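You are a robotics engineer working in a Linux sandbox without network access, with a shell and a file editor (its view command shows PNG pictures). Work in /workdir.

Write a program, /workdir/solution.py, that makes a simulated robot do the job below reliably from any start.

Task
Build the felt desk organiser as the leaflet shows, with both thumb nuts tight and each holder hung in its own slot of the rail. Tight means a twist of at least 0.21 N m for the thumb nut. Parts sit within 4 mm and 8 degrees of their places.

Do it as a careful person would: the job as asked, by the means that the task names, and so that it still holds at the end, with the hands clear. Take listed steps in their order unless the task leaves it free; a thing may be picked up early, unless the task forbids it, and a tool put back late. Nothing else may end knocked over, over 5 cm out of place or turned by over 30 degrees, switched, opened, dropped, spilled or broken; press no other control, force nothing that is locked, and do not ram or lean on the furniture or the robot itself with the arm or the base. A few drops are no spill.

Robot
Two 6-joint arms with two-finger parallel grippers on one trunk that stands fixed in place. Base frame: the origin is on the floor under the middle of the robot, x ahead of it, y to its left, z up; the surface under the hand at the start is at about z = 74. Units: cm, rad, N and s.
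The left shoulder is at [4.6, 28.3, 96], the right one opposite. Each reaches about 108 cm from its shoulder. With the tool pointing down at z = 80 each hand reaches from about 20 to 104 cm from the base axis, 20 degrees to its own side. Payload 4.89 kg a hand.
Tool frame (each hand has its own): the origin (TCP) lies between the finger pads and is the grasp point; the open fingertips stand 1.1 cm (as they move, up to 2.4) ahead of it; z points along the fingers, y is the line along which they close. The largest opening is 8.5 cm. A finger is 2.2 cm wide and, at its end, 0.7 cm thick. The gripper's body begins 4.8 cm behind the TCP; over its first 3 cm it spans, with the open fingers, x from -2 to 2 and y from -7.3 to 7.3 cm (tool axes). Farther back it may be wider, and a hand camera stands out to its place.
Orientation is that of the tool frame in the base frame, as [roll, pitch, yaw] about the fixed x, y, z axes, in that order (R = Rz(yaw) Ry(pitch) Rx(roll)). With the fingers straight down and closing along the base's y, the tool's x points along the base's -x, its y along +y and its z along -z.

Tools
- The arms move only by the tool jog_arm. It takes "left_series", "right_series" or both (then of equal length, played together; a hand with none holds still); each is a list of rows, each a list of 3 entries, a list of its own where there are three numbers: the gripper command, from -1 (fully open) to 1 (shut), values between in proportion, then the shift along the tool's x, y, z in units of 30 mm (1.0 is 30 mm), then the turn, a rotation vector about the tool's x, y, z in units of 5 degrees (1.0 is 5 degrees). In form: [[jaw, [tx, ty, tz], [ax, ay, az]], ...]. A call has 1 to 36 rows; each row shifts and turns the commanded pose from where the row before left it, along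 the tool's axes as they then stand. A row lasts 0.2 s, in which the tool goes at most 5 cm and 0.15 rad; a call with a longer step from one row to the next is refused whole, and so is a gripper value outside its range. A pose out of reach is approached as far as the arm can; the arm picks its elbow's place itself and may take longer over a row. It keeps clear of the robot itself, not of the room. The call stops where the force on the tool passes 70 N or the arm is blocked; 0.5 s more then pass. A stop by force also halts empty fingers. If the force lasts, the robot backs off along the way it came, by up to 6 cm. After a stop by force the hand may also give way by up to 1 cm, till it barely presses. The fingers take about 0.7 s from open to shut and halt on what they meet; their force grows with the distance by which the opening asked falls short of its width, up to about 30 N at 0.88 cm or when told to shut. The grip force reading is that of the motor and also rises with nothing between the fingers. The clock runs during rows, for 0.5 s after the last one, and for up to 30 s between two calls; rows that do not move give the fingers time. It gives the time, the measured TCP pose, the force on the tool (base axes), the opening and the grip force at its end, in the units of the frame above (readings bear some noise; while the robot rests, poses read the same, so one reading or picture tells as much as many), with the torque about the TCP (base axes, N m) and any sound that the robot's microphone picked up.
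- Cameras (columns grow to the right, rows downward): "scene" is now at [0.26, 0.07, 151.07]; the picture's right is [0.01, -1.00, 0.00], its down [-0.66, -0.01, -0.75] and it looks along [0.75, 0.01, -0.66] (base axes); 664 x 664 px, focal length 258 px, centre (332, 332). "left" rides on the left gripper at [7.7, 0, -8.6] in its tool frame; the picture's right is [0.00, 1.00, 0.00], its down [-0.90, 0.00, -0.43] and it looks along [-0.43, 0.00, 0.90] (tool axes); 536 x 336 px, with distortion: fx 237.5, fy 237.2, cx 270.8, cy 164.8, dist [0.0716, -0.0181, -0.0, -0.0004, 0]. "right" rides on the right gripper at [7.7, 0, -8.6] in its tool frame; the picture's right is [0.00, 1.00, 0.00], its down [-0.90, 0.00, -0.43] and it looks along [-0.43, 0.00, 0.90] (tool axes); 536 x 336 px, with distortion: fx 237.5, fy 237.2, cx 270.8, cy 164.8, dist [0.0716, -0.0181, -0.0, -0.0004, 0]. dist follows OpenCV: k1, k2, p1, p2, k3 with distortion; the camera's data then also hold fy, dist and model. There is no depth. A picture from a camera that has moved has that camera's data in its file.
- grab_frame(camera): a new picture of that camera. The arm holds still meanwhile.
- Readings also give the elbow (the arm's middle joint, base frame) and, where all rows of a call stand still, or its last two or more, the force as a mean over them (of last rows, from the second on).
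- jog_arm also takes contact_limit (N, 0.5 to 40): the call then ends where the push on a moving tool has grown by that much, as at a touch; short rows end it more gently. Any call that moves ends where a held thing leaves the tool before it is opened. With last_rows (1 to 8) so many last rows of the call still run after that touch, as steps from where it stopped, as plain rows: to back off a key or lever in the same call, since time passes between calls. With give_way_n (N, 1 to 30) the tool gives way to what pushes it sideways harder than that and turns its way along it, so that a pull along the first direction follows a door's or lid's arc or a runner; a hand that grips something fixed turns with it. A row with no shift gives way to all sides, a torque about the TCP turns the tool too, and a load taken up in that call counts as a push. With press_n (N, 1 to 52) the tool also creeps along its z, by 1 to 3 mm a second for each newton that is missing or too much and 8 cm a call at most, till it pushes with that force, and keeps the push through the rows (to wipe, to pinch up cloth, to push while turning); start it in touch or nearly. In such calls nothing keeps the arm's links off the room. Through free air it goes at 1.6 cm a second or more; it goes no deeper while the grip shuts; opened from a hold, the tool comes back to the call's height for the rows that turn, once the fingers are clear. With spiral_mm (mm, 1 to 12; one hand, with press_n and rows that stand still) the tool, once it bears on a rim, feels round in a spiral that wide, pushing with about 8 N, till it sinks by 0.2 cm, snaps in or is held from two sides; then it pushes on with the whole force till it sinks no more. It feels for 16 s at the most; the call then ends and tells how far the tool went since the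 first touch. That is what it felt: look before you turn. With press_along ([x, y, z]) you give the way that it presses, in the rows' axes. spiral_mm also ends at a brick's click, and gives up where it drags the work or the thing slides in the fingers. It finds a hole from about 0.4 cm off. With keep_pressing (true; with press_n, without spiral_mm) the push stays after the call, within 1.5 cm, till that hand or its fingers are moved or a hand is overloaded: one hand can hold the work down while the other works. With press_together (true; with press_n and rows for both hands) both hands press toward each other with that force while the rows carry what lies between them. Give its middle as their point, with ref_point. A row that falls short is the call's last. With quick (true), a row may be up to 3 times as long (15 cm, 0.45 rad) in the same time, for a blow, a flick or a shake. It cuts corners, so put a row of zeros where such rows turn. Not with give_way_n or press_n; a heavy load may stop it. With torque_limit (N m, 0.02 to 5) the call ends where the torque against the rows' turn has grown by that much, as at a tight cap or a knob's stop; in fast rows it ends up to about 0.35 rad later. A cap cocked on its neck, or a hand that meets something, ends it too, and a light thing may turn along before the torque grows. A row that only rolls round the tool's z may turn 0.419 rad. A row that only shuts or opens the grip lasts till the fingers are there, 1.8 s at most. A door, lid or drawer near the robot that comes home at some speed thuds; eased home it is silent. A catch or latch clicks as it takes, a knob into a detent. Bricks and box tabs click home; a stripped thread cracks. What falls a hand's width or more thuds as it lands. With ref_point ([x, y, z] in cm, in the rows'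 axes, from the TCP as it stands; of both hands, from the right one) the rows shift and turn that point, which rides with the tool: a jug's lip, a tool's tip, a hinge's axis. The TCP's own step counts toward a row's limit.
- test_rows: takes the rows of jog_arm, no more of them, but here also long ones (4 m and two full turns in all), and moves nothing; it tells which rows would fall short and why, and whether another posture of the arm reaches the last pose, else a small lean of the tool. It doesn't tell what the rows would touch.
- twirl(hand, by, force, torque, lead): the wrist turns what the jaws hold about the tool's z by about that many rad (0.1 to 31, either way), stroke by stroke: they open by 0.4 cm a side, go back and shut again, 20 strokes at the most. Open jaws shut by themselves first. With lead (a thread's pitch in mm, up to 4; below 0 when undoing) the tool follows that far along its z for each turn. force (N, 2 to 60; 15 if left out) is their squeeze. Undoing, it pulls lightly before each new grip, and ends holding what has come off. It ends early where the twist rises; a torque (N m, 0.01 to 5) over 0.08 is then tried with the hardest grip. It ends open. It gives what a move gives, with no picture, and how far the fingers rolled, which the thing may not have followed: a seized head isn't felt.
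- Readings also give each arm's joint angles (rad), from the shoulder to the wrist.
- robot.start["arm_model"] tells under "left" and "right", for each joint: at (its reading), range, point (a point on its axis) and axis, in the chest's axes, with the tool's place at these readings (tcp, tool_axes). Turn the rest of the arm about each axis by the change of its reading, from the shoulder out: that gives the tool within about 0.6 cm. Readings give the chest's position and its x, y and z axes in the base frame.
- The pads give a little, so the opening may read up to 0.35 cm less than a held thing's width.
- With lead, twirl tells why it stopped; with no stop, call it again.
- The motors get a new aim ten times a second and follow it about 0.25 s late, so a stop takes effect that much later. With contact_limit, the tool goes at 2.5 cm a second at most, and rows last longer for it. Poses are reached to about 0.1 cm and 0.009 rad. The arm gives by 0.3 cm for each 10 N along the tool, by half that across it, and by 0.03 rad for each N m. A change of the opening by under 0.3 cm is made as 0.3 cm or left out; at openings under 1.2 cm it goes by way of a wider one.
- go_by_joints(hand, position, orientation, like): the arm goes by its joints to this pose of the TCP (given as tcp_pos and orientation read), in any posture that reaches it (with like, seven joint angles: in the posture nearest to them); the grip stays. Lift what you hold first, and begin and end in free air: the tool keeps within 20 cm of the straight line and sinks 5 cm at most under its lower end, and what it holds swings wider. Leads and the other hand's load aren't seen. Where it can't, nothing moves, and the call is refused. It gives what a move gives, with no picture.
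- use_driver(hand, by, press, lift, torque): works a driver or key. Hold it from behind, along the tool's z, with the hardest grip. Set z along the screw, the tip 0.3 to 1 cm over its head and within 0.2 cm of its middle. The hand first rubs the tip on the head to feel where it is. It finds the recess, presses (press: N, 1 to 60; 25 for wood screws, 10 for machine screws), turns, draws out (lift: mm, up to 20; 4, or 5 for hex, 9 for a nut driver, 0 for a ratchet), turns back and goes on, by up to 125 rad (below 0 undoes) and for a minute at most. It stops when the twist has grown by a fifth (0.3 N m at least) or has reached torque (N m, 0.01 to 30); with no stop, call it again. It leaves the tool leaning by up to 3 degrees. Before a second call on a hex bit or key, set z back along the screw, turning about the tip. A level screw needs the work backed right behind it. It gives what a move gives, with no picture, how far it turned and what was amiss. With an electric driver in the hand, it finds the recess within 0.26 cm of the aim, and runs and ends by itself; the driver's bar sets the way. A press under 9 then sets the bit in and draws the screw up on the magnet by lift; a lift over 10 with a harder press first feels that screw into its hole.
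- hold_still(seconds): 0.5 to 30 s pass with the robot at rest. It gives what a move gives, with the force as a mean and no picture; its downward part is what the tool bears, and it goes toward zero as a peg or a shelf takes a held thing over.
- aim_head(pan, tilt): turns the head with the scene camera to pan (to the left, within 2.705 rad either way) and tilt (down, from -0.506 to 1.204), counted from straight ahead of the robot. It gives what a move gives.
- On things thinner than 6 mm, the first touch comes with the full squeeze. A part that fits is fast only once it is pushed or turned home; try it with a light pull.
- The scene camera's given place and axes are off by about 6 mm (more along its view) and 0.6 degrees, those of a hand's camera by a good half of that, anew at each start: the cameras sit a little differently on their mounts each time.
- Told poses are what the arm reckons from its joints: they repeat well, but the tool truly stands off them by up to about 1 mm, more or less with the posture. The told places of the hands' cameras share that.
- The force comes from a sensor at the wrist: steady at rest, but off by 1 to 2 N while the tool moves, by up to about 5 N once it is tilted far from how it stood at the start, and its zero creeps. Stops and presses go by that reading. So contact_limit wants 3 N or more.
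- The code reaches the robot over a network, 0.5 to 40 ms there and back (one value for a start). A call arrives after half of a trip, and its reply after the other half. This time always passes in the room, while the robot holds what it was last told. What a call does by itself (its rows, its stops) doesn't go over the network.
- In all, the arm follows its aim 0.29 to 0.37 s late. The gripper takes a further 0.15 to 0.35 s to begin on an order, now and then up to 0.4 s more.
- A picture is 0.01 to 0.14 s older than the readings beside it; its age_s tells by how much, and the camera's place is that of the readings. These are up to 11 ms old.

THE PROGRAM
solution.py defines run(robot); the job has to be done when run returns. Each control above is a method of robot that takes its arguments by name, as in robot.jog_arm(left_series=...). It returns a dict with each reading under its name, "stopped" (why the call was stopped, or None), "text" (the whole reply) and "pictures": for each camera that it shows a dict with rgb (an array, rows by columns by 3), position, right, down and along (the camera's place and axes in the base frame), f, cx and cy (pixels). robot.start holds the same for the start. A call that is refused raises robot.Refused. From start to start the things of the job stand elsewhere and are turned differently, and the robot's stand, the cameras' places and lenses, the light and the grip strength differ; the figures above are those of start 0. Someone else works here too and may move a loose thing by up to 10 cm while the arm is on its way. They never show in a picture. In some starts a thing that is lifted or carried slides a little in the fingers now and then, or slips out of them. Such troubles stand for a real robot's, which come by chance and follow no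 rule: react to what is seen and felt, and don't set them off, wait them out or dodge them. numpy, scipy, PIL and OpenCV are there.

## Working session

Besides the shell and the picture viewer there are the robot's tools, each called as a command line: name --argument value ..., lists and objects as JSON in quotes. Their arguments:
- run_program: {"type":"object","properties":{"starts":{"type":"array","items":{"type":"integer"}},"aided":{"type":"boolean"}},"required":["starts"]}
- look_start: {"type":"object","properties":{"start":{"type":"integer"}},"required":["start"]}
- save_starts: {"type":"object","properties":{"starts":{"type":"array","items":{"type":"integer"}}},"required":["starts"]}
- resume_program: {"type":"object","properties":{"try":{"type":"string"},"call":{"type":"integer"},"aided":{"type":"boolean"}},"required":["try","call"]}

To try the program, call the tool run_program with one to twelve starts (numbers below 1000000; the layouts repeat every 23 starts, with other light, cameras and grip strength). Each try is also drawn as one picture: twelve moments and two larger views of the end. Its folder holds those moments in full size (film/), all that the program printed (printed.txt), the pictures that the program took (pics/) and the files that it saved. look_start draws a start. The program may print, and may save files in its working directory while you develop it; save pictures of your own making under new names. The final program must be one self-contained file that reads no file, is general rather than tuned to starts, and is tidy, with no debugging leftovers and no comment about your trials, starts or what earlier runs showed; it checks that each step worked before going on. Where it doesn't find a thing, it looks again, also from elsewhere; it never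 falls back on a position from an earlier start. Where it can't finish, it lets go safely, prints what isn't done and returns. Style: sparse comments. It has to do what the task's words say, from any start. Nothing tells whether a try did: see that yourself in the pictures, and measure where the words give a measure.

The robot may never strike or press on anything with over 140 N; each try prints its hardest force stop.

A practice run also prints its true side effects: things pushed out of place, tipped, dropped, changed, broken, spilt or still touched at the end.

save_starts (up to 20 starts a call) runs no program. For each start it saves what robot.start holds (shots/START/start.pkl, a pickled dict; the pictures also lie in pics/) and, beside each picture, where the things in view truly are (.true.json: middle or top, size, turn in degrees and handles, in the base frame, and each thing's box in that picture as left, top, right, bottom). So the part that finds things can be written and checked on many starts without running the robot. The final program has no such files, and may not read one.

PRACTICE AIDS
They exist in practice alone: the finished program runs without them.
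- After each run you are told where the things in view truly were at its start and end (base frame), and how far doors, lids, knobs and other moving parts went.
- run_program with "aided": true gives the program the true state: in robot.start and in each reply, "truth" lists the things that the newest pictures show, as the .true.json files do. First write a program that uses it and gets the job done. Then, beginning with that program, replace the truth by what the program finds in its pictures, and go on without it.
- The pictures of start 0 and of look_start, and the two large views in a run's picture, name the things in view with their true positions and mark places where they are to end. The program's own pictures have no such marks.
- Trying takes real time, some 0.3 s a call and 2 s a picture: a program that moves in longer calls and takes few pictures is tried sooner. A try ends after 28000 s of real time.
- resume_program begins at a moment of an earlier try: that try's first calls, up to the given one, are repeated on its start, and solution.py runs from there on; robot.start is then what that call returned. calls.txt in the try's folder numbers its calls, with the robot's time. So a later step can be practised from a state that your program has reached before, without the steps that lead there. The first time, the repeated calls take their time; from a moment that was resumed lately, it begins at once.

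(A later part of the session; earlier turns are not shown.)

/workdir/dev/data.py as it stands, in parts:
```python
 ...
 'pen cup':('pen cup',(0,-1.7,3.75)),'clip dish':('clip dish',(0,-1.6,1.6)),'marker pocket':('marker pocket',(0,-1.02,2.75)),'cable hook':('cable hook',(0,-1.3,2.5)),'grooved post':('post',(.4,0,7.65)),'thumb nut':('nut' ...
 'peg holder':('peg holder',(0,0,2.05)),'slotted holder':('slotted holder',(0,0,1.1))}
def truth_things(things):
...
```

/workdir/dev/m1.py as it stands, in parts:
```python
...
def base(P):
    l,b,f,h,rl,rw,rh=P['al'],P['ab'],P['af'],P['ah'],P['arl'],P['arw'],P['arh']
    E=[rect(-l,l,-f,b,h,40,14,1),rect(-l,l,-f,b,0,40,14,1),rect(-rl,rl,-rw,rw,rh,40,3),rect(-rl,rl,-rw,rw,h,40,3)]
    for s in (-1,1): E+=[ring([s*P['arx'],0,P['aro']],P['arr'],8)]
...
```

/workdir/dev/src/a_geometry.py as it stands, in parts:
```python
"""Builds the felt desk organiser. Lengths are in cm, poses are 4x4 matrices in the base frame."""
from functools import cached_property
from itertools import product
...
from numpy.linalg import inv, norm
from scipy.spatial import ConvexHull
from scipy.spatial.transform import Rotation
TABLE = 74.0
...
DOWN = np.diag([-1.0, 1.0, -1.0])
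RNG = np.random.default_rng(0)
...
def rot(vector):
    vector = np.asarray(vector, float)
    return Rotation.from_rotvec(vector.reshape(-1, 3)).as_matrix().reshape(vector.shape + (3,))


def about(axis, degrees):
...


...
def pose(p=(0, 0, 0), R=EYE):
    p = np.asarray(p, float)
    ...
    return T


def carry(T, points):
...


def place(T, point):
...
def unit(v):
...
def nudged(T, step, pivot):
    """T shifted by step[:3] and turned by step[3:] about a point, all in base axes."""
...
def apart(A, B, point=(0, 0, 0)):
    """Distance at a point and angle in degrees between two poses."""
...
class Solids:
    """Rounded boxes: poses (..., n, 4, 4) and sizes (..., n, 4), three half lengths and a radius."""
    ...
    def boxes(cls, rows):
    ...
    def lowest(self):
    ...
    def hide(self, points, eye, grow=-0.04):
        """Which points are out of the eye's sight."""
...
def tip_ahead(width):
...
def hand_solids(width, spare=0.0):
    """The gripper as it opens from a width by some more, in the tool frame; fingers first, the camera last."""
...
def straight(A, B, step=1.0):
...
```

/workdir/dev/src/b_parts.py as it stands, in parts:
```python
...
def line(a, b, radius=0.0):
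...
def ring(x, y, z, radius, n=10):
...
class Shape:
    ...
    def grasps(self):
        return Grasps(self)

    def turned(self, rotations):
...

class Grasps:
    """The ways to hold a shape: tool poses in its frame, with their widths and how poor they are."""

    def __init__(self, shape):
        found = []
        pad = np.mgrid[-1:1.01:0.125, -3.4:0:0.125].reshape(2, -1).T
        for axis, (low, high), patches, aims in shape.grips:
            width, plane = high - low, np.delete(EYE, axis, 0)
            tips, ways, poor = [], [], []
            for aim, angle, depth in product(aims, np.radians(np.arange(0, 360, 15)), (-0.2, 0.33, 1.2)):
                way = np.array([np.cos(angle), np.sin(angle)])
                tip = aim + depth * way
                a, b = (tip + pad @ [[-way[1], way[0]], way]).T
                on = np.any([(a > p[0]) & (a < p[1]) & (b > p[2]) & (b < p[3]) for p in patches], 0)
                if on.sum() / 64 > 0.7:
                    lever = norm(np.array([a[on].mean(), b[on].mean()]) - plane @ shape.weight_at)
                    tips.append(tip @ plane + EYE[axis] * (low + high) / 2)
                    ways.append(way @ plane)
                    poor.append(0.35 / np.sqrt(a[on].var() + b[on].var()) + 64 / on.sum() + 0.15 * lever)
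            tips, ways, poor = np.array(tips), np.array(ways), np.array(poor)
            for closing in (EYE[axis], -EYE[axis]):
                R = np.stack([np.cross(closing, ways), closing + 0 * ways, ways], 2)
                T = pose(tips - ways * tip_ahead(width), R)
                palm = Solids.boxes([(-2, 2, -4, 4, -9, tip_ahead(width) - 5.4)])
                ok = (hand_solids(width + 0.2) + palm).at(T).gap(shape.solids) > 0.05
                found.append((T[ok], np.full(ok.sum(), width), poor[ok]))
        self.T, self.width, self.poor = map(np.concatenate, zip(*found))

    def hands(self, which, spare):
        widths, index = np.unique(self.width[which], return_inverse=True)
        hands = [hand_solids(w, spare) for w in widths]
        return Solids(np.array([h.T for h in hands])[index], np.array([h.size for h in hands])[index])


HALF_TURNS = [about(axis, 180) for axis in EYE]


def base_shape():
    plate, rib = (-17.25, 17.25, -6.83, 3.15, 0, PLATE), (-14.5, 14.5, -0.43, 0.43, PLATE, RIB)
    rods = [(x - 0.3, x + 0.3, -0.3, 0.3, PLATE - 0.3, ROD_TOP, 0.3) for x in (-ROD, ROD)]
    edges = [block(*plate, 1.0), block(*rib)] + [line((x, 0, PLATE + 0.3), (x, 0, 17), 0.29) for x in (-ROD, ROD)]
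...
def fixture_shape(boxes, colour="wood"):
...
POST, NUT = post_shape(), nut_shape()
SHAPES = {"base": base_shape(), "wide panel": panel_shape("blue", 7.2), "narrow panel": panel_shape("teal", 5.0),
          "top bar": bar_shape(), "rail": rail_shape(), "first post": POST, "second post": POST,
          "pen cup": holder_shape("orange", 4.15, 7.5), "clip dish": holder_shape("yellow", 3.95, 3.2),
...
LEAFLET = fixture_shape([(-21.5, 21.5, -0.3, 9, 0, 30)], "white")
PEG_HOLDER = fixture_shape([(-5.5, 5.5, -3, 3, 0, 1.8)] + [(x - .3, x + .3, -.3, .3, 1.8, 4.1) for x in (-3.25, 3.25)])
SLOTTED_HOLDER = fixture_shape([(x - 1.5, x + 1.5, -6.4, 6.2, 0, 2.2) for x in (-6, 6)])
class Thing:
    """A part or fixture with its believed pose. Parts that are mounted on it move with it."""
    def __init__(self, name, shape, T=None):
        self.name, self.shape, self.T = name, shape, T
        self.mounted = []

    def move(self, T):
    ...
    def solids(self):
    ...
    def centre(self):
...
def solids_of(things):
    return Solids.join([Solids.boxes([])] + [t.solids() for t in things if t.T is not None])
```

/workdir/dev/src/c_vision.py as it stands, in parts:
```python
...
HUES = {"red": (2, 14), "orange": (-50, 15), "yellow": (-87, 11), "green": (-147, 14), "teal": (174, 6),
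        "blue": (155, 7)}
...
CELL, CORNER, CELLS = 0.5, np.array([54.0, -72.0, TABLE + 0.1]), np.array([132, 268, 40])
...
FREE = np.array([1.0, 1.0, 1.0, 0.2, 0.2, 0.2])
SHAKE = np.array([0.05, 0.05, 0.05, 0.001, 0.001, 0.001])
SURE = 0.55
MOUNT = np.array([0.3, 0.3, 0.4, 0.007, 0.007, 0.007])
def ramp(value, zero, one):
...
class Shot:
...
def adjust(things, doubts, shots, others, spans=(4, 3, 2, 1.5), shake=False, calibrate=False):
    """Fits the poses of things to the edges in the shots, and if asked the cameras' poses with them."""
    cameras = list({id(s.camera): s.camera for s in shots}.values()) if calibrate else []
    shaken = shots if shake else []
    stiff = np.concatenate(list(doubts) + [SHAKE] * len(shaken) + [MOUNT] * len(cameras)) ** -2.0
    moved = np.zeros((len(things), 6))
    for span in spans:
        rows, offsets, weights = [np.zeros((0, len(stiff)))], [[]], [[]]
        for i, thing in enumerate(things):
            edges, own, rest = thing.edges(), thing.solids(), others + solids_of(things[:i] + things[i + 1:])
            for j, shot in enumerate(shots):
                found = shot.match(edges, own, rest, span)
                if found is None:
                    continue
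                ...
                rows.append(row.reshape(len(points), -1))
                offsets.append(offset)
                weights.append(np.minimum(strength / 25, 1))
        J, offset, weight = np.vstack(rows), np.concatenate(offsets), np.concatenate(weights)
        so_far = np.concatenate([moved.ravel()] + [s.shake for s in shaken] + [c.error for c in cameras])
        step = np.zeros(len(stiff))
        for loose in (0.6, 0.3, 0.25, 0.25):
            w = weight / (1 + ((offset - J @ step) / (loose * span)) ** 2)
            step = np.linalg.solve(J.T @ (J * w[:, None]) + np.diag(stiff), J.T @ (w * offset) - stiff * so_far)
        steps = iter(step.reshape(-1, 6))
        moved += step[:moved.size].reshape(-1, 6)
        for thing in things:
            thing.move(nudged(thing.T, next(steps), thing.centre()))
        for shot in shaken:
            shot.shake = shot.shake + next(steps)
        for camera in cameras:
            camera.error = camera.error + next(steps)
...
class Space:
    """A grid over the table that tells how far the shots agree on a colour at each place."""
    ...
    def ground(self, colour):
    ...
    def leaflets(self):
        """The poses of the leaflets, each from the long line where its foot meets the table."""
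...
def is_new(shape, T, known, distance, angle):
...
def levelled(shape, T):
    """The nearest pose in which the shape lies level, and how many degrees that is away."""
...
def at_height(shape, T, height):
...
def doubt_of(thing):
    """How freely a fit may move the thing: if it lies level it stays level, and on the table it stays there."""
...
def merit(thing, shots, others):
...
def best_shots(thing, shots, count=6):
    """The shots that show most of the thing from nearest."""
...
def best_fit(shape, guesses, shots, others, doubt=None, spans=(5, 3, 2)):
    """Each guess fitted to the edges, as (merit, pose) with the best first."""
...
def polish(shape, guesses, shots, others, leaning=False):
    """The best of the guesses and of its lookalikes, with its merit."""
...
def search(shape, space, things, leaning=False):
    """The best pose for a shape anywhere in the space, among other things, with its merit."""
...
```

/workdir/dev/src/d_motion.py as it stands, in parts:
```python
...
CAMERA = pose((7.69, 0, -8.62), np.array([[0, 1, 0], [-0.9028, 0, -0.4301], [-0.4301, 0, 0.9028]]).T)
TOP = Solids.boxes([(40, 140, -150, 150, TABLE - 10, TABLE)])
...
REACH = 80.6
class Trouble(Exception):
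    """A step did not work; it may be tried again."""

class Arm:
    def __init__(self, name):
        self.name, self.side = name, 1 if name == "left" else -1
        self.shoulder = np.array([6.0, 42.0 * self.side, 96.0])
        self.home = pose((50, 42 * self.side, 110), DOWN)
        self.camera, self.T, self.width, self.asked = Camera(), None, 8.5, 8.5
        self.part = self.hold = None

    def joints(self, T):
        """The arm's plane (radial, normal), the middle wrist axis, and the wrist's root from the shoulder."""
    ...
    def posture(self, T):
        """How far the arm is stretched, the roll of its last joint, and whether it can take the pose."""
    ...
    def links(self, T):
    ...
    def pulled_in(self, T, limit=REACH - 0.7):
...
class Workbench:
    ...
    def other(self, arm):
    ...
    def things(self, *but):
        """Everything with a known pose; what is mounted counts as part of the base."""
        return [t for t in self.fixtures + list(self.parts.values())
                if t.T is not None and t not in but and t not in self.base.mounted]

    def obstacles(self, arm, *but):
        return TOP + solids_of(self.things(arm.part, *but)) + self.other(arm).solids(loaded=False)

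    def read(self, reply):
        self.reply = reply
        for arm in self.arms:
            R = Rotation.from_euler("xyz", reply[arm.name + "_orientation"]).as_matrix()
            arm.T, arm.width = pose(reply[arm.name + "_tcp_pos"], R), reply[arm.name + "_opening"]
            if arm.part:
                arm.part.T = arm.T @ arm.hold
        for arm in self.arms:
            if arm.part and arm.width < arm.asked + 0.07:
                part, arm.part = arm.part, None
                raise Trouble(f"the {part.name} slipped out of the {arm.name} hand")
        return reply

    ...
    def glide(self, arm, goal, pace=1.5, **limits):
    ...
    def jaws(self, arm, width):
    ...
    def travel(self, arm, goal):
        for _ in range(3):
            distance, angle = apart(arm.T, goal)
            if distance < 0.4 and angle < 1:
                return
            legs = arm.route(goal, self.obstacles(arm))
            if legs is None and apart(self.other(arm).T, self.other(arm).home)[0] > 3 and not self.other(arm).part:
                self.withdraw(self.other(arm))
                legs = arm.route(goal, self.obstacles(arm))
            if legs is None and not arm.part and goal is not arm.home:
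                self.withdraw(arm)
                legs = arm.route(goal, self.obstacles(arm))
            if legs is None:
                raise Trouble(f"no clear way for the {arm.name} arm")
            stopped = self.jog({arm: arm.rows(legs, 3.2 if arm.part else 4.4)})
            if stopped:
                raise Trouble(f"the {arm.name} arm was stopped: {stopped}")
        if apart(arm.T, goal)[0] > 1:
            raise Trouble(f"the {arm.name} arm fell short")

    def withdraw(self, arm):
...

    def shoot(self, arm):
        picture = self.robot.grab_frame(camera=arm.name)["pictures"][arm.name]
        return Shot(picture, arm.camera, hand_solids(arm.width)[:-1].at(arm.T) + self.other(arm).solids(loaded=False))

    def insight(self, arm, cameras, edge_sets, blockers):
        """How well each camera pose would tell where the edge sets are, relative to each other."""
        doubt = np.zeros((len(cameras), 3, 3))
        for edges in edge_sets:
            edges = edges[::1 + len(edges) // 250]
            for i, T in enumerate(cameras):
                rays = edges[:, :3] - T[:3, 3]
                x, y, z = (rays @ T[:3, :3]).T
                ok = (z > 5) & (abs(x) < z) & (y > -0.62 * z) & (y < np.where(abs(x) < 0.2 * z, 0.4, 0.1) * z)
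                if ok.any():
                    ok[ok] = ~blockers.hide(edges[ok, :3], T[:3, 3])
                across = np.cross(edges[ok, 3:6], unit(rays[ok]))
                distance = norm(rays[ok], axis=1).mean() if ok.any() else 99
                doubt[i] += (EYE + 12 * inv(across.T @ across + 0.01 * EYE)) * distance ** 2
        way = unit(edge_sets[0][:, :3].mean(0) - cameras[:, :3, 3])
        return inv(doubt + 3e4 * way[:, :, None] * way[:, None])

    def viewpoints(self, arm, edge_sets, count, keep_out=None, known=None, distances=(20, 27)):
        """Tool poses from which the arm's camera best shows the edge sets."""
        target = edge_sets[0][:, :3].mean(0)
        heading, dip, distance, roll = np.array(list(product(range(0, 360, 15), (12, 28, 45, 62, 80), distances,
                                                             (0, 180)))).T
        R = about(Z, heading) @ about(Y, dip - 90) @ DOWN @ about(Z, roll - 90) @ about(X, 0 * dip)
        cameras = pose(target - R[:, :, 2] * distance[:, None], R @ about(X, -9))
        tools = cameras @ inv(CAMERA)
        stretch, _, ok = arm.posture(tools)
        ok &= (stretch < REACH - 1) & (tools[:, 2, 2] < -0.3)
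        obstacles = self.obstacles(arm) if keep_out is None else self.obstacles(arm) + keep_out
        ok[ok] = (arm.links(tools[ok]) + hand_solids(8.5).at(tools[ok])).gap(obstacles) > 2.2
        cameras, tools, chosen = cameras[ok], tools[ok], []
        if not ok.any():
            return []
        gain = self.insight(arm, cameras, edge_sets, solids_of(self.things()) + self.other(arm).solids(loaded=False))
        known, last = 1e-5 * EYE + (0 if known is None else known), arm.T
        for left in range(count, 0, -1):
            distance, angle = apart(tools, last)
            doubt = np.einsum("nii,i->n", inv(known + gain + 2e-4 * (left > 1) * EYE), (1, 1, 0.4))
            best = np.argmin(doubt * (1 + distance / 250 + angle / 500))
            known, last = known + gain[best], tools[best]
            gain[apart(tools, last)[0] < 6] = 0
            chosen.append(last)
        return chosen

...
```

```bash
cd /workdir/dev; python - <<'E'
import re
p='src/d_motion.py'; s=open(p).read()
i=s.index("    def shoot(self, arm):")
s=s[:i].rstrip()+"\n"
s=s.replace('''class Arm:
''','''class Lost(Trouble):
    """A part is not where it was believed to be."""

    def __init__(self, part, how):
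        super().__init__(f"the {part.name} {how}")
        part.lost = True


class Arm:
''')
s=s.replace('''                raise Trouble(f"the {part.name} slipped out of the {arm.name} hand")''','''                raise Lost(part, f"slipped out of the {arm.name} hand")''')
s=s.replace('''        return [t for t in self.fixtures + list(self.parts.values())
                if t.T is not None and t not in but and t not in self.base.mounted]
''','''        return [t for t in self.fixtures + list(self.parts.values())
                if not t.lost and t not in but and t not in self.base.mounted]

    def holder(self, part):
        return next((arm for arm in self.arms if arm.part is part), None)
''')
s=s.replace("        self.part = self.hold = None\n","        self.part = self.hold = self.span = None\n")
open(p,'w').write(s)

p='src/b_parts.py'; s=open(p).read()
s=s.replace('''        self.name, self.shape, self.T = name, shape, T
        self.mounted = []
''','''        self.name, self.shape, self.T, self.lost = name, shape, T, T is None
        self.mounted, self.shots = [], []
''')
s=s.replace("[t.solids() for t in things if t.T is not None]","[t.solids() for t in things]")
s=s.replace('''        return Grasps(self)
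''','''        return grasps_of(self)
''')
i=s.index("class Grasps:"); j=s.index("HALF_TURNS =")
s=s[:i]+'''class Grasps:
    """Ways to hold a shape: tool poses in its frame, with their widths and how poor they are."""

    def __init__(self, groups):
        self.T, self.width, self.poor = map(np.concatenate, zip(*groups))

    def hands(self, which, spare):
        widths, index = np.unique(self.width[which], return_inverse=True)
        hands = [hand_solids(w, spare) for w in widths]
        return Solids(np.array([h.T for h in hands])[index], np.array([h.size for h in hands])[index])


def grasps_of(shape):
    found = []
    pad = np.mgrid[-1:1.01:0.125, -3.4:0:0.125].reshape(2, -1).T
    for axis, (low, high), patches, aims in shape.grips:
        width, plane = high - low, np.delete(EYE, axis, 0)
        tips, ways, poor = [], [], []
        for aim, angle, depth in product(aims, np.radians(np.arange(0, 360, 15)), (-0.2, 0.33, 1.2)):
            way = np.array([np.cos(angle), np.sin(angle)])
            tip = aim + depth * way
            a, b = (tip + pad @ [[-way[1], way[0]], way]).T
            on = np.any([(a > p[0]) & (a < p[1]) & (b > p[2]) & (b < p[3]) for p in patches], 0)
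            if on.sum() / 64 > 0.7:
                lever = norm(np.array([a[on].mean(), b[on].mean()]) - plane @ shape.weight_at)
                tips.append(tip @ plane + EYE[axis] * (low + high) / 2)
                ways.append(way @ plane)
                poor.append(0.35 / np.sqrt(a[on].var() + b[on].var()) + 64 / on.sum() + 0.15 * lever)
        tips, ways, poor = np.array(tips), np.array(ways), np.array(poor)
        for closing in (EYE[axis], -EYE[axis]):
            R = np.stack([np.cross(closing, ways), closing + 0 * ways, ways], 2)
            T = pose(tips - ways * tip_ahead(width), R)
            palm = Solids.boxes([(-2, 2, -4, 4, -9, tip_ahead(width) - 5.4)])
            ok = (hand_solids(width + 0.2) + palm).at(T).gap(shape.solids) > 0.05
            turns = shape.twins[:12:2] if shape is NUT else shape.twins[:1]
            found += [(turn @ T[ok], np.full(ok.sum(), width), poor[ok]) for turn in turns]
    return Grasps(found)


'''+s[j:]
open(p,'w').write(s)

p='src/c_vision.py'; s=open(p).read()
s=s.replace('''    stiff = np.concatenate(list(doubts) + [SHAKE] * len(shaken) + [MOUNT] * len(cameras)) ** -2.0
''','''    doubts = list(doubts) + [SHAKE] * len(shaken) + [MOUNT] * len(cameras)
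    stiff = block_diag(*(np.diag(d ** -2.0) if d.ndim == 1 else inv(d) for d in doubts))
''')
s=s.replace("np.diag(stiff), J.T @ (w * offset) - stiff * so_far)","stiff, J.T @ (w * offset) - stiff @ so_far)")
open(p,'w').write(s)
p='src/a_geometry.py'; s=open(p).read()
s=s.replace("from scipy.spatial import ConvexHull","from scipy.linalg import block_diag\nfrom scipy.spatial import ConvexHull")
open(p,'w').write(s)
E
cat > src/e_looking.py <<'E'


# Looking

OVERVIEW = [(62, 5, 113, 10, 10), (80, 2, 113, 0, 12), (82, 28, 112, -15, 3), (86, 30, 112, -135, 4),
            (84, 36, 110, -85, 8), (62, 30, 113, -5, 8)]
UNSEEN = fixture_shape([(58, 135, -90, 70, TABLE, TABLE + 20)])
IN_FINGERS = np.array([0.4, 0.06, 0.4, 0.006, 0.04, 0.006])
SETTLED = np.array([0.3, 0.3, 0.03, 0.002, 0.002, 0.01])
PLAUSIBLE = 0.36


def insight(cameras, edge_sets, blockers):
    """How well each camera pose would tell where the edge sets are, relative to each other."""
    doubt = np.zeros((len(cameras), 3, 3))
    for edges in edge_sets:
        edges = edges[::1 + len(edges) // 150]
        for i, T in enumerate(cameras):
            rays = edges[:, :3] - T[:3, 3]
            x, y, z = (rays @ T[:3, :3]).T
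            ok = (z > 5) & (abs(x) < z) & (y > -0.62 * z) & (y < np.where(abs(x) < 0.2 * z, 0.4, 0.1) * z)
            if ok.any():
                ok[ok] = ~blockers.hide(edges[ok, :3], T[:3, 3])
            across = np.cross(edges[ok, 3:6], unit(rays[ok]))
            distance = norm(rays[ok], axis=1).mean() if ok.any() else 99
            doubt[i] += (EYE + 12 * inv(across.T @ across + 0.01 * EYE)) * distance ** 2
    way = unit(edge_sets[0][:, :3].mean(0) - cameras[:, :3, 3])
    return inv(doubt + 3e4 * way[:, :, None] * way[:, None])


class Lookout(Workbench):
    """Finds the things and keeps their poses up to date."""

    table = bare = None

    def shoot(self, arm):
        picture = self.robot.grab_frame(camera=arm.name)["pictures"][arm.name]
        return Shot(picture, arm.camera, hand_solids(arm.width)[:-1].at(arm.T) + self.other(arm).solids(loaded=False))

    def look_from(self, arm, tools):
        shots = []
        for T in tools:
            if arm.asked < 8 and (arm.links(arm.T) + hand_solids(8.5).at(arm.T)).gap(self.obstacles(arm)) > 1:
                self.jaws(arm, 8.5)
            try:
                self.travel(arm, T)
            except NoWay:
                continue
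            shots.append(self.shoot(arm))
        return shots

    def viewpoints(self, arm, edge_sets, count, distances=(19, 26), keep_out=Solids.boxes([])):
        """Tool poses from which the arm's camera best shows the edge sets."""
        target = edge_sets[0][:, :3].mean(0)
        heading, dip, distance, roll = np.array(list(product(range(0, 360, 20), (12, 28, 45, 62, 80), distances,
                                                             (0, 180)))).T
        R = about(Z, heading) @ about(Y, dip - 64.5) @ DOWN @ CAMERA[:3, :3] @ about(Z, roll)
        cameras = pose(target - R[:, :, 2] * distance[:, None], R @ about(X, -9))
        tools = cameras @ inv(CAMERA)
        stretch, roll, ok = arm.posture(tools)
        ok &= (stretch < REACH - 1) & (abs(roll) < 2.7) & (tools[:, 2, 2] < -0.3)
        ok[ok] = (arm.links(tools[ok]) + hand_solids(8.5).at(tools[ok])).gap(self.obstacles(arm) + keep_out) > 2.2
        cameras, tools, chosen = cameras[ok], tools[ok], []
        gain = insight(cameras, edge_sets, solids_of(self.things()) + self.other(arm).solids(loaded=False))
        known, last = 1e-5 * EYE, arm.T
        for left in range(min(count, len(tools)), 0, -1):
            distance, angle = apart(tools, last)
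            doubt = np.einsum("nii,i->n", inv(known + gain + 2e-4 * (left > 1) * EYE), (1, 1, 0.4))
            best = np.argmin(doubt * (1 + distance / 250 + angle / 500))
            known, last = known + gain[best], tools[best]
            gain[apart(tools, last)[0] < 6] = 0
            chosen.append(last)
        return chosen

    def close_ups(self, edges, count=2, distances=(19, 26)):
        """Shots of some edges by the free arm that is nearest to them, or else by the other."""
        shots = []
        for arm in sorted(self.arms, key=lambda a: norm(a.shoulder - edges[:, :3].mean(0))):
            if not arm.part and len(shots) < count:
                if not self.other(arm).part:
                    self.withdraw(self.other(arm))
                shots += self.look_from(arm, self.viewpoints(arm, [edges], count - len(shots), distances))
        return shots

    def overview(self):
        shots = []
        for arm in self.arms:
            tools = []
            for x, y, z, heading, tilt in OVERVIEW:
                R = about(Z, heading * arm.side) @ about(Y, -tilt) @ DOWN
                tools.append(arm.pulled_in(pose((x, arm.side * (y + 4) - 4, z) - R @ CAMERA[:3, 3], R)))
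            self.withdraw(self.other(arm))
            shots += self.look_from(arm, tools)
        return shots

    def others(self, *but):
        return solids_of(self.things(*but))

    def calibrate(self, shots):
        found = [part for part in self.parts.values() if not part.lost]
        adjust(found, [doubt_of(part) for part in found], shots, solids_of(self.fixtures), (5, 4, 3, 2, 2), True, True)

    def survey(self):
        """Finds every part, the fixtures and the bare places of the table."""
        self.fixtures = [Thing("unseen", UNSEEN, pose())]
        shots = self.overview()
        space = Space(shots)
        self.table = space.table
        self.fixtures = [Thing("leaflet", LEAFLET, T) for T in space.leaflets()]
        plain = [p for p in self.parts.values() if p is self.base or p.shape.colour in HUES]
        for group in (plain, [p for p in self.parts.values() if p not in plain]):
            for part in group:
                value, part.T = search(part.shape, space, self.things())
                part.lost = value < 0.2
            self.calibrate(shots)
            for part in group:
                if not part.lost:
                    part.T = polish(part.shape, [part.T], shots, self.others(part))[1]
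            self.calibrate(shots)
            space = Space(shots, self.table)
        for part in self.parts.values():
            part.shots = [] if part.lost else best_shots(part, shots)
            if part.lost or merit(part, part.shots, self.others(part)) < SURE and not self.confirm(part):
                self.locate(part, shots)
        self.note_fixtures(space)

    def note_fixtures(self, space):
        """Adds the holders that the posts and panels stand in, and whatever else is not bare table."""
        first, second, panel = (self.parts[name] for name in ("first post", "second post", "narrow panel"))
        if min(first.lowest(), second.lowest()) > TABLE + 1:
            a, b = first.T[:2, 3], second.T[:2, 3]
            T = pose((*(a + b) / 2, TABLE), rot(np.arctan2(*(b - a)[::-1]) * Z))
            self.fixtures.append(Thing("peg holder", PEG_HOLDER, T))
        if panel.lowest() > TABLE + 0.3:
            T = pose((*panel.centre()[:2], TABLE), rot(np.arctan2(*panel.T[1::-1, 0]) * Z))
            self.fixtures.append(Thing("slotted holder", SLOTTED_HOLDER, T))
        known = np.zeros(self.table.shape, np.uint8)
        for corners in solids_of(self.things()).corners():
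            cv2.fillConvexPoly(known, cv2.convexHull(np.int32((corners[:, 1::-1] - CORNER[1::-1]) / CELL + 0.5)), 1)
        seen = space.seen.reshape(CELLS)[..., 0] > 2
        odd = (space.ground("wood") < 0.2) & seen & ~np.bool_(cv2.dilate(known, np.ones((11, 11))))
        odd = cv2.morphologyEx(odd * cv2.erode(self.table, np.ones((7, 7))), cv2.MORPH_OPEN, np.ones((3, 3)))
        for outline in cv2.findContours(odd, cv2.RETR_EXTERNAL, cv2.CHAIN_APPROX_SIMPLE)[0]:
            middle, (a, b), angle = cv2.minAreaRect(np.float32(outline[..., ::-1] * CELL + CORNER[:2]))
            if middle[0] < 104:
                shape = fixture_shape([(-a / 2 - 0.3, a / 2 + 0.3, -b / 2 - 0.3, b / 2 + 0.3, 0, 2.5)])
                self.fixtures.append(Thing("stranger", shape, pose((*middle, TABLE), about(Z, angle))))
        self.bare = cv2.distanceTransform(np.uint8(self.table * seen), cv2.DIST_L2, 5) * CELL

    def room(self, points):
        """How far points are from the table's edge."""
        cells = np.clip(((points[..., :2] - CORNER[:2]) / CELL).round().astype(int), 0, CELLS[:2] - 1)
        return self.bare[cells[..., 0], cells[..., 1]]

    def confirm(self, part, leaning=False):
        """Looks closely at where the part is thought to be, and tells whether it is there."""
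        shots = self.close_ups(part.edges(), 2, (19, 26) if part.shape.radius < 10 else (24, 31))
        if not shots:
            return False
        part.shots = shots + part.shots
        part.T = polish(part.shape, [part.T], best_shots(part, part.shots, 4) + shots, self.others(part), leaning)[1]
        return merit(part, shots, self.others(part)) > 0.48

    def locate(self, part, shots=()):
        """Looks for a part around its last place, then over the whole table."""
        shots, tried = list(shots), []
        for wide in (False, True, True):
            part.lost = True
            if wide:
                shots += self.overview()
            elif not shots:
                around = ring(*part.centre()[:2], TABLE + 2, 9, 40)
                shots += self.close_ups(np.vstack([around, line(around[0, :3], around[0, :3] + 3 * Z)]), 4, (32,))
            space = Space(shots, self.table)
            for leaning in (False, True):
                part.lost = True
                value, T = search(part.shape, space, self.things(), leaning)
                if value > PLAUSIBLE and is_new(part.shape, T, tried, 0.5, 8):
                    tried.append(T)
                    part.T, part.lost = T, False
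                    part.shots = best_shots(part, shots)
                    if self.confirm(part, leaning):
                        return
        raise Lost(part, "was not found")

    def refit(self, part, shots, with_base=False):
        """Corrects the pose of a part that is about where it is believed to be, and returns its merit."""
        arm, others = self.holder(part), self.others(part)
        if arm:
            R = arm.T[:3, :3]
            spread = block_diag(R, R)
            spread[:3, 3:] = np.cross(R.T, part.centre() - place(arm.T, 1.5 * Z)).T
            doubt = spread @ np.diag(IN_FINGERS ** 2) @ spread.T
            steps = [spread @ (IN_FINGERS * 1.3 * s) for s in np.vstack([np.eye(6)[::2], -np.eye(6)[::2]])]
        else:
            doubt = np.minimum(doubt_of(part), (1, 1, 0.1 * len(shots), 0.04, 0.04, 0.2))
            steps = [np.r_[part.T[:2, :3] @ way, 0, 0, 0, 0] for way in np.vstack([EYE, -EYE]) * 0.5]
        guesses = [part.T] + [nudged(part.T, step, part.centre()) for step in steps]
        results = best_fit(part.shape, guesses[:1], shots, others, doubt, (7, 5, 3, 2))
        results += best_fit(part.shape, guesses[1:], shots, others, doubt, (7, 5, 3, 2))
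        value, T = max(results, key=lambda r: r[0] + 0.015 * (r is results[0]))
        if value > PLAUSIBLE:
            part.T = T
            if with_base:
                adjust([part, self.base], [doubt, SETTLED], shots, self.others(part, self.base), (3, 2, 1.5, 1.5), True)
            if arm:
                arm.hold = inv(arm.T) @ part.T
        return value
E
cat > src/f_handling.py <<'E'


# Handling

NEVER, BACK, SPARE = np.inf, 5.0, 1.0
MEETING = np.array([58.0, 0.0, 100.0])


def strain(arm, tools):
    stretch, roll, ok = arm.posture(tools)
    cost = 2.5 * (1 + tools[..., 2, 2]) + 1.5 * ramp(stretch, REACH - 3, REACH) + ramp(abs(roll), 2.5, 2.97)
    return np.where(ok & (tools[..., 2, 2] < 0.3), cost, NEVER)


def effort(arm, grasps, way, obstacles, cost=0.0):
    """For each grasp, how awkward it is to take the part along a way and to reach or leave it at the way's end."""
    tools = way[:, None] @ grasps.T
    tools = np.concatenate([tools, tools[-1:] @ pose(-BACK * Z)])
    cost = cost + strain(arm, tools).max(0)
    which = np.flatnonzero(cost < NEVER)
    if len(which):
        low = grasps.hands(which, SPARE).at(tools[-2, which]).lowest() < TABLE + 0.1
        cost[which[low]], which = NEVER, which[~low]
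    if len(which):
        hands = grasps.hands(which, SPARE).at(tools[:, which])
        gap = np.minimum(hands.gap(obstacles, 1.0), arm.links(tools[:, which]).gap(obstacles + TOP, 2.0) - 1).min(0)
        cost[which] += np.where(gap > 0.1, 2.5 * ramp(gap, 1.0, 0.1) ** 2, NEVER)
    return cost


def lowered(T, height=3.0):
    return pose(np.outer((height, 0), Z)) @ T


class Plan:
    """Finds how to get a part to one of some goals: at once, by setting it down, or from hand to hand."""

    def __init__(self, bench, part, ways, allowed=None, keep_out=None):
        self.bench, self.part, self.arms, self.ways = bench, part, bench.arms, ways
        self.obstacles, grasps, holder = bench.others(part), part.shape.grasps, bench.holder(part)
        if holder:
            grasps = Grasps([(grasps.T, grasps.width, grasps.poor), (inv(holder.hold)[None], [holder.span], [0.0])])
            self.start = np.full((2, len(grasps.T)), NEVER)
            self.start[self.arms.index(holder), -1] = 0
        else:
            self.start = np.array([effort(arm, grasps, lowered(part.T), self.obstacles) for arm in self.arms])
        self.grasps, self.keep_out = grasps, keep_out
        barred = np.where(allowed(grasps.T), 0, NEVER) if allowed else 0
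        self.ends = np.array([[effort(arm, grasps, way, keep_out or self.obstacles, barred) for way in ways]
                              for arm in self.arms])
        self.holding = np.tile(grasps.poor, (2, 1))
        if holder:
            self.holding[self.arms.index(bench.other(holder)), -1] = NEVER
        self.cost, self.step = self.best_step(must_rest=keep_out is not None)

    def best_step(self, must_rest):
        """The cost of the best plan and its first step: arm, grasp, what to do, and where."""
        finish = self.ends.min(1) + self.holding
        total = self.start + finish
        a, g = np.unravel_index(total.argmin(), total.shape)
        best = NEVER if must_rest else total[a, g], (self.arms[a], g, "mount", self.ends[a, :, g].argmin())
        if best[0] < 8.5 or self.start.min() == NEVER:
            return best
        best = min(best, self.by_table(finish, must_rest), key=lambda option: option[0])
        if best[0] > 14 and not must_rest:
            best = min(best, self.by_hand(finish), key=lambda option: option[0])
        return best

    def resting_places(self):
        shape, bench = self.part.shape, self.bench
        spots = np.c_[np.mgrid[63:92:1.5, -50:46:1.5].reshape(2, -1).T, np.full(20 * 64, TABLE)]
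        crowd = self.obstacles + self.keep_out if self.keep_out else self.obstacles
        space = Solids.boxes([(0, 0, 0, 0, 0, 12)]).at(pose(spots)).gap(crowd, 9.0)
        worth = np.minimum(space, 1.5 * bench.room(spots)) - 0.03 * norm(spots - self.part.centre(), axis=1)
        places = []
        for _ in range(6):
            spot = spots[worth.argmax()]
            worth[norm(spots - spot, axis=1) < 9] = -NEVER
            places.append(pose(spot, about(Z, np.arange(0, 360, 30 if shape.radius < 10 else 15)))[:, None] @ shape.rests)
        kinds = np.tile(np.arange(len(shape.rests)), sum(map(len, places)))
        places = np.concatenate(places).reshape(-1, 4, 4)
        ok = (shape.solids.at(places).gap(crowd) > 1.5) & (bench.room(carry(places, shape.corners)).min(1) > 1.5)
        return places[ok], kinds[ok]

    def by_table(self, finish, must_rest):
        places, kinds = self.resting_places()
        if not len(places):
            return NEVER, None
        grasps, shape = self.grasps, self.part.shape
        above = grasps.hands(slice(None), SPARE).at(shape.rests[:, None] @ grasps.T).lowest() > 0.1
        j, g = np.nonzero(above[kinds])
        at = np.full((2, len(places), len(grasps.T)), NEVER, np.float32)
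        at[:, j, g] = [strain(arm, places[j] @ grasps.T[g]) for arm in self.arms]
        fee = 3 + 0.3 * (place(places, shape.weight_at)[:, 2] - TABLE) + 0.01 * apart(places, self.part.T)[0]
        crowd = self.obstacles + self.keep_out if must_rest else self.obstacles
        checked = set()
        while len(checked) < 60:
            stages, onward = [], finish
            for _ in range(3):
                later = fee + (at + onward[:, None]).min((0, 2))
                stages.append((onward, later))
                onward = np.minimum(finish, self.holding + (at + later[:, None]).min(1))
            via = at + later[:, None]
            total = self.start + self.holding + via.min(1)
            a, g = np.unravel_index(total.argmin(), total.shape)
            if total[a, g] == NEVER:
                break
            chain = [via[a, :, g].argmin()]
            for (onward, _), (_, later) in zip(stages[::-1], stages[-2::-1]):
                b, h = np.unravel_index((at[:, chain[-1]] + onward).argmin(), onward.shape)
                if onward[b, h] < finish[b, h]:
                    chain.append((at[b, :, h] + later).argmin())
            if checked.issuperset(chain):
                return total[a, g], (self.arms[a], g, "set down", places[chain[0]])
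            for j in set(chain) - checked:
                at[:, j] = [effort(arm, grasps, lowered(places[j]), crowd) for arm in self.arms]
                checked.add(j)
        return NEVER, None

    def by_hand(self, finish):
        grasps, shape, best = self.grasps, self.part.shape, (NEVER, None)
        R = Rotation.random(500, random_state=RNG).as_matrix()
        meetings = pose(MEETING - R @ shape.middle, R)
        for a, (giver, taker) in enumerate((self.arms, self.arms[::-1])):
            before, after = self.start[a] + self.holding[a], finish[1 - a]
            gs, hs = (i[cost[i] < NEVER] for cost in (before, after)
                      for i in [np.argsort(cost + RNG.uniform(0, 1.5, len(cost)))[:70]])
            if not len(gs) or not len(hs):
                continue
            hands = grasps.hands(hs, SPARE).at(grasps.T[hs] @ pose(np.outer((0, -2.5, -BACK), Z))[:, None])
            gaps = np.array([hands.gap(hand_solids(grasps.width[g], SPARE).at(grasps.T[g]), 1.0).min(0) for g in gs])
            pairs = before[gs, None] + after[hs] + np.where(gaps > 0.2, 2.5 * ramp(gaps, 1.0, 0.2), NEVER)
            give, take = meetings[:, None] @ grasps.T[gs], meetings[:, None] @ grasps.T[hs]
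            total = 4 + pairs + 0.5 * (strain(giver, give)[:, :, None] + strain(taker, take)[:, None])
            for index in np.argsort(total, axis=None)[:3000:6]:
                m, g, h = np.unravel_index(index, total.shape)
                if total[m, g, h] >= best[0]:
                    break
                busy = giver.links(give[m, g]) + hand_solids(grasps.width[gs[g]]).at(give[m, g])
                tools = take[m, h] @ pose(np.outer((0, -10), Z))
                reaching = taker.links(tools) + hand_solids(8.5)[-3:].at(tools)
                room = self.obstacles + TOP
                if strain(taker, tools).max() < NEVER and min(reaching.gap(busy + room).min(), busy.gap(room)) > 2:
                    best = total[m, g, h], (giver, gs[g], "hand over", (meetings[m], hs[h]))
        return best


class Handler(Lookout):
    """Takes, sets down and hands over parts."""

    def settle(self, arm, goal, within=0.05):
        for _ in range(4):
            distance, angle = apart(arm.T, goal)
            if distance < within and angle < 4 * within:
                return
            stopped = self.glide(arm, goal, 0.6, contact_limit=8)
            if stopped:
                raise Trouble(f"the {arm.name} hand met something: {stopped}")

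    def take(self, arm, part, grasp, width):
        giver = self.holder(part)
        if not giver:
            self.withdraw(self.other(arm))
        obstacles, near = self.obstacles(arm), self.obstacles(arm, part)
        tools = part.T @ grasp @ pose(np.outer((10, 8, 6.5, BACK), -Z))
        gaps = (arm.links(tools) + hand_solids(width, SPARE).at(tools)).gap(obstacles)
        self.travel(arm, tools[np.argmax(arm.posture(tools)[2] * np.minimum(gaps, 1.0))])
        way = straight(arm.T, part.T @ grasp)
        gaps = np.array([hand_solids(width, spare).at(way).gap(near[1:]).min() for spare in (3, 2, 1.4, SPARE)])
        self.jaws(arm, width + (3, 2, 1.4, SPARE)[np.argmax(np.minimum(gaps, 0.5))])
        self.inspect(arm, part)
        self.glide(arm, part.T @ grasp @ pose(-min(BACK, apart(arm.T, part.T @ grasp)[0]) * Z))
        stopped = self.glide(arm, part.T @ grasp, 0.6, contact_limit=6)
        before = part.T
        if stopped or self.refit(part, [self.shoot(arm)]) < PLAUSIBLE or apart(before, part.T, part.shape.middle)[0] > 0.7:
            self.back_off(arm)
            raise (Trouble if giver else partial(Lost, part))("was not where the fingers came down")
        self.settle(arm, part.T @ grasp, 0.12)
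        self.jaws(arm, width - (0.85 if part.shape.radius > 7 else 0.5))
        if not width - 0.45 < arm.width < width + 0.25:
            self.jaws(arm, width + SPARE)
            self.back_off(arm)
            raise (Trouble if giver else partial(Lost, part))("was not gripped as planned")
        if giver:
            self.let_go(giver)
        arm.part, arm.hold, arm.span, part.shots = part, inv(grasp), width, []

    def inspect(self, arm, part):
        """Checks from just above the part that it is there and is not lying some other way round."""
        shot = self.shoot(arm)
        if self.refit(part, [shot]) < PLAUSIBLE and not self.holder(part):
            raise Lost(part, "is not where it was")
        if part.shots:
            shots, others = best_shots(part, part.shots, 4) + [shot, shot], self.others(part)
            doubt = doubt_of(part)
            value, T = polish(part.shape, [part.T], shots, others, doubt is FREE)
            if is_new(part.shape, T, [part.T], 1.5, 20) and value > best_fit(part.shape, [part.T], shots, others)[0][0]:
                part.T, part.shots = T, part.shots + [shot]
                raise Trouble(f"the {part.name} lies another way round")

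    def back_off(self, arm):
        goal = arm.T @ pose(-BACK * Z)
        self.glide(arm, goal if arm.posture(goal)[2] else arm.pulled_in(goal), 1.0)

    def let_go(self, arm):
        arm.part = None
        self.jaws(arm, arm.span + SPARE)
        self.back_off(arm)

    def lift(self, arm):
        """Draws the held part clear of its surroundings, straight up if that is free."""
        obstacles, heights = self.obstacles(arm), np.arange(0, 24, 0.5)
        aside = about(Z, np.arange(0, 360, 30)) @ X
        best = None
        for way in [Z, -arm.T[:3, 2], *unit(aside + Z), *unit(aside + 0.2 * Z)]:
            path = pose(np.outer(heights, way)) @ arm.T
            gaps = np.where(arm.posture(path)[2], arm.solids(path).gap(obstacles), -NEVER)
            end = np.argmax((gaps > 1.2) | (np.roll(gaps, -1) == -NEVER))
            if end == 0 and gaps[0] > 1.2:
                return
            worth = min(gaps[:end + 1].min() - min(gaps[0], 0) + 0.3, 0) + min(gaps[end] - 0.3, 0)
            if best is None or worth > best[0]:
                best = worth, path[end]
        stopped = self.glide(arm, best[1], 0.8, contact_limit=18)
        if stopped:
            raise Trouble(f"the {arm.part.name} did not come free: {stopped}")

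    def set_down(self, arm, T):
        part = arm.part
        self.travel(arm, pose(2 * Z) @ T @ inv(arm.hold))
        self.refit(part, [self.shoot(arm)])
        self.glide(arm, pose(0.6 * Z) @ T @ inv(arm.hold), 0.6, contact_limit=4)
        self.glide(arm, pose(-0.3 * Z) @ T @ inv(arm.hold), 0.12, contact_limit=4)
        part.T = at_height(part.shape, levelled(part.shape, part.T)[0], 0)
        self.let_go(arm)

    def advance(self, plan):
        """Does the plan's first step, short of mounting; returns the arm if the part is now ready for that."""
        if plan.cost == NEVER:
            raise NoWay(f"no way to handle the {plan.part.name}")
        (arm, g, action, where), part, grasps = plan.step, plan.part, plan.grasps
        if not arm.part:
            self.take(arm, part, grasps.T[g], grasps.width[g])
        if action == "mount":
            return arm
        self.lift(arm)
        if action == "set down":
            self.set_down(arm, where)
        else:
            self.withdraw(self.other(arm))
            self.travel(arm, where[0] @ inv(arm.hold))
            self.take(self.other(arm), part, grasps.T[where[1]], grasps.width[where[1]])
        return None
E
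python - <<'E'
p='/workdir/dev/src/d_motion.py'; s=open(p).read()
s=s.replace('''class Lost(Trouble):''','''class NoWay(Trouble):
    """Nothing was moved, for want of a clear path or a grasp."""


class Lost(Trouble):''')
s=s.replace('raise Trouble(f"no clear way','raise NoWay(f"no clear way')
open(p,'w').write(s)
p='/workdir/dev/src/a_geometry.py'; s=open(p).read()
s=s.replace("import cached_property","import cached_property, partial")
open(p,'w').write(s)
E
```

```text
(no output)
```

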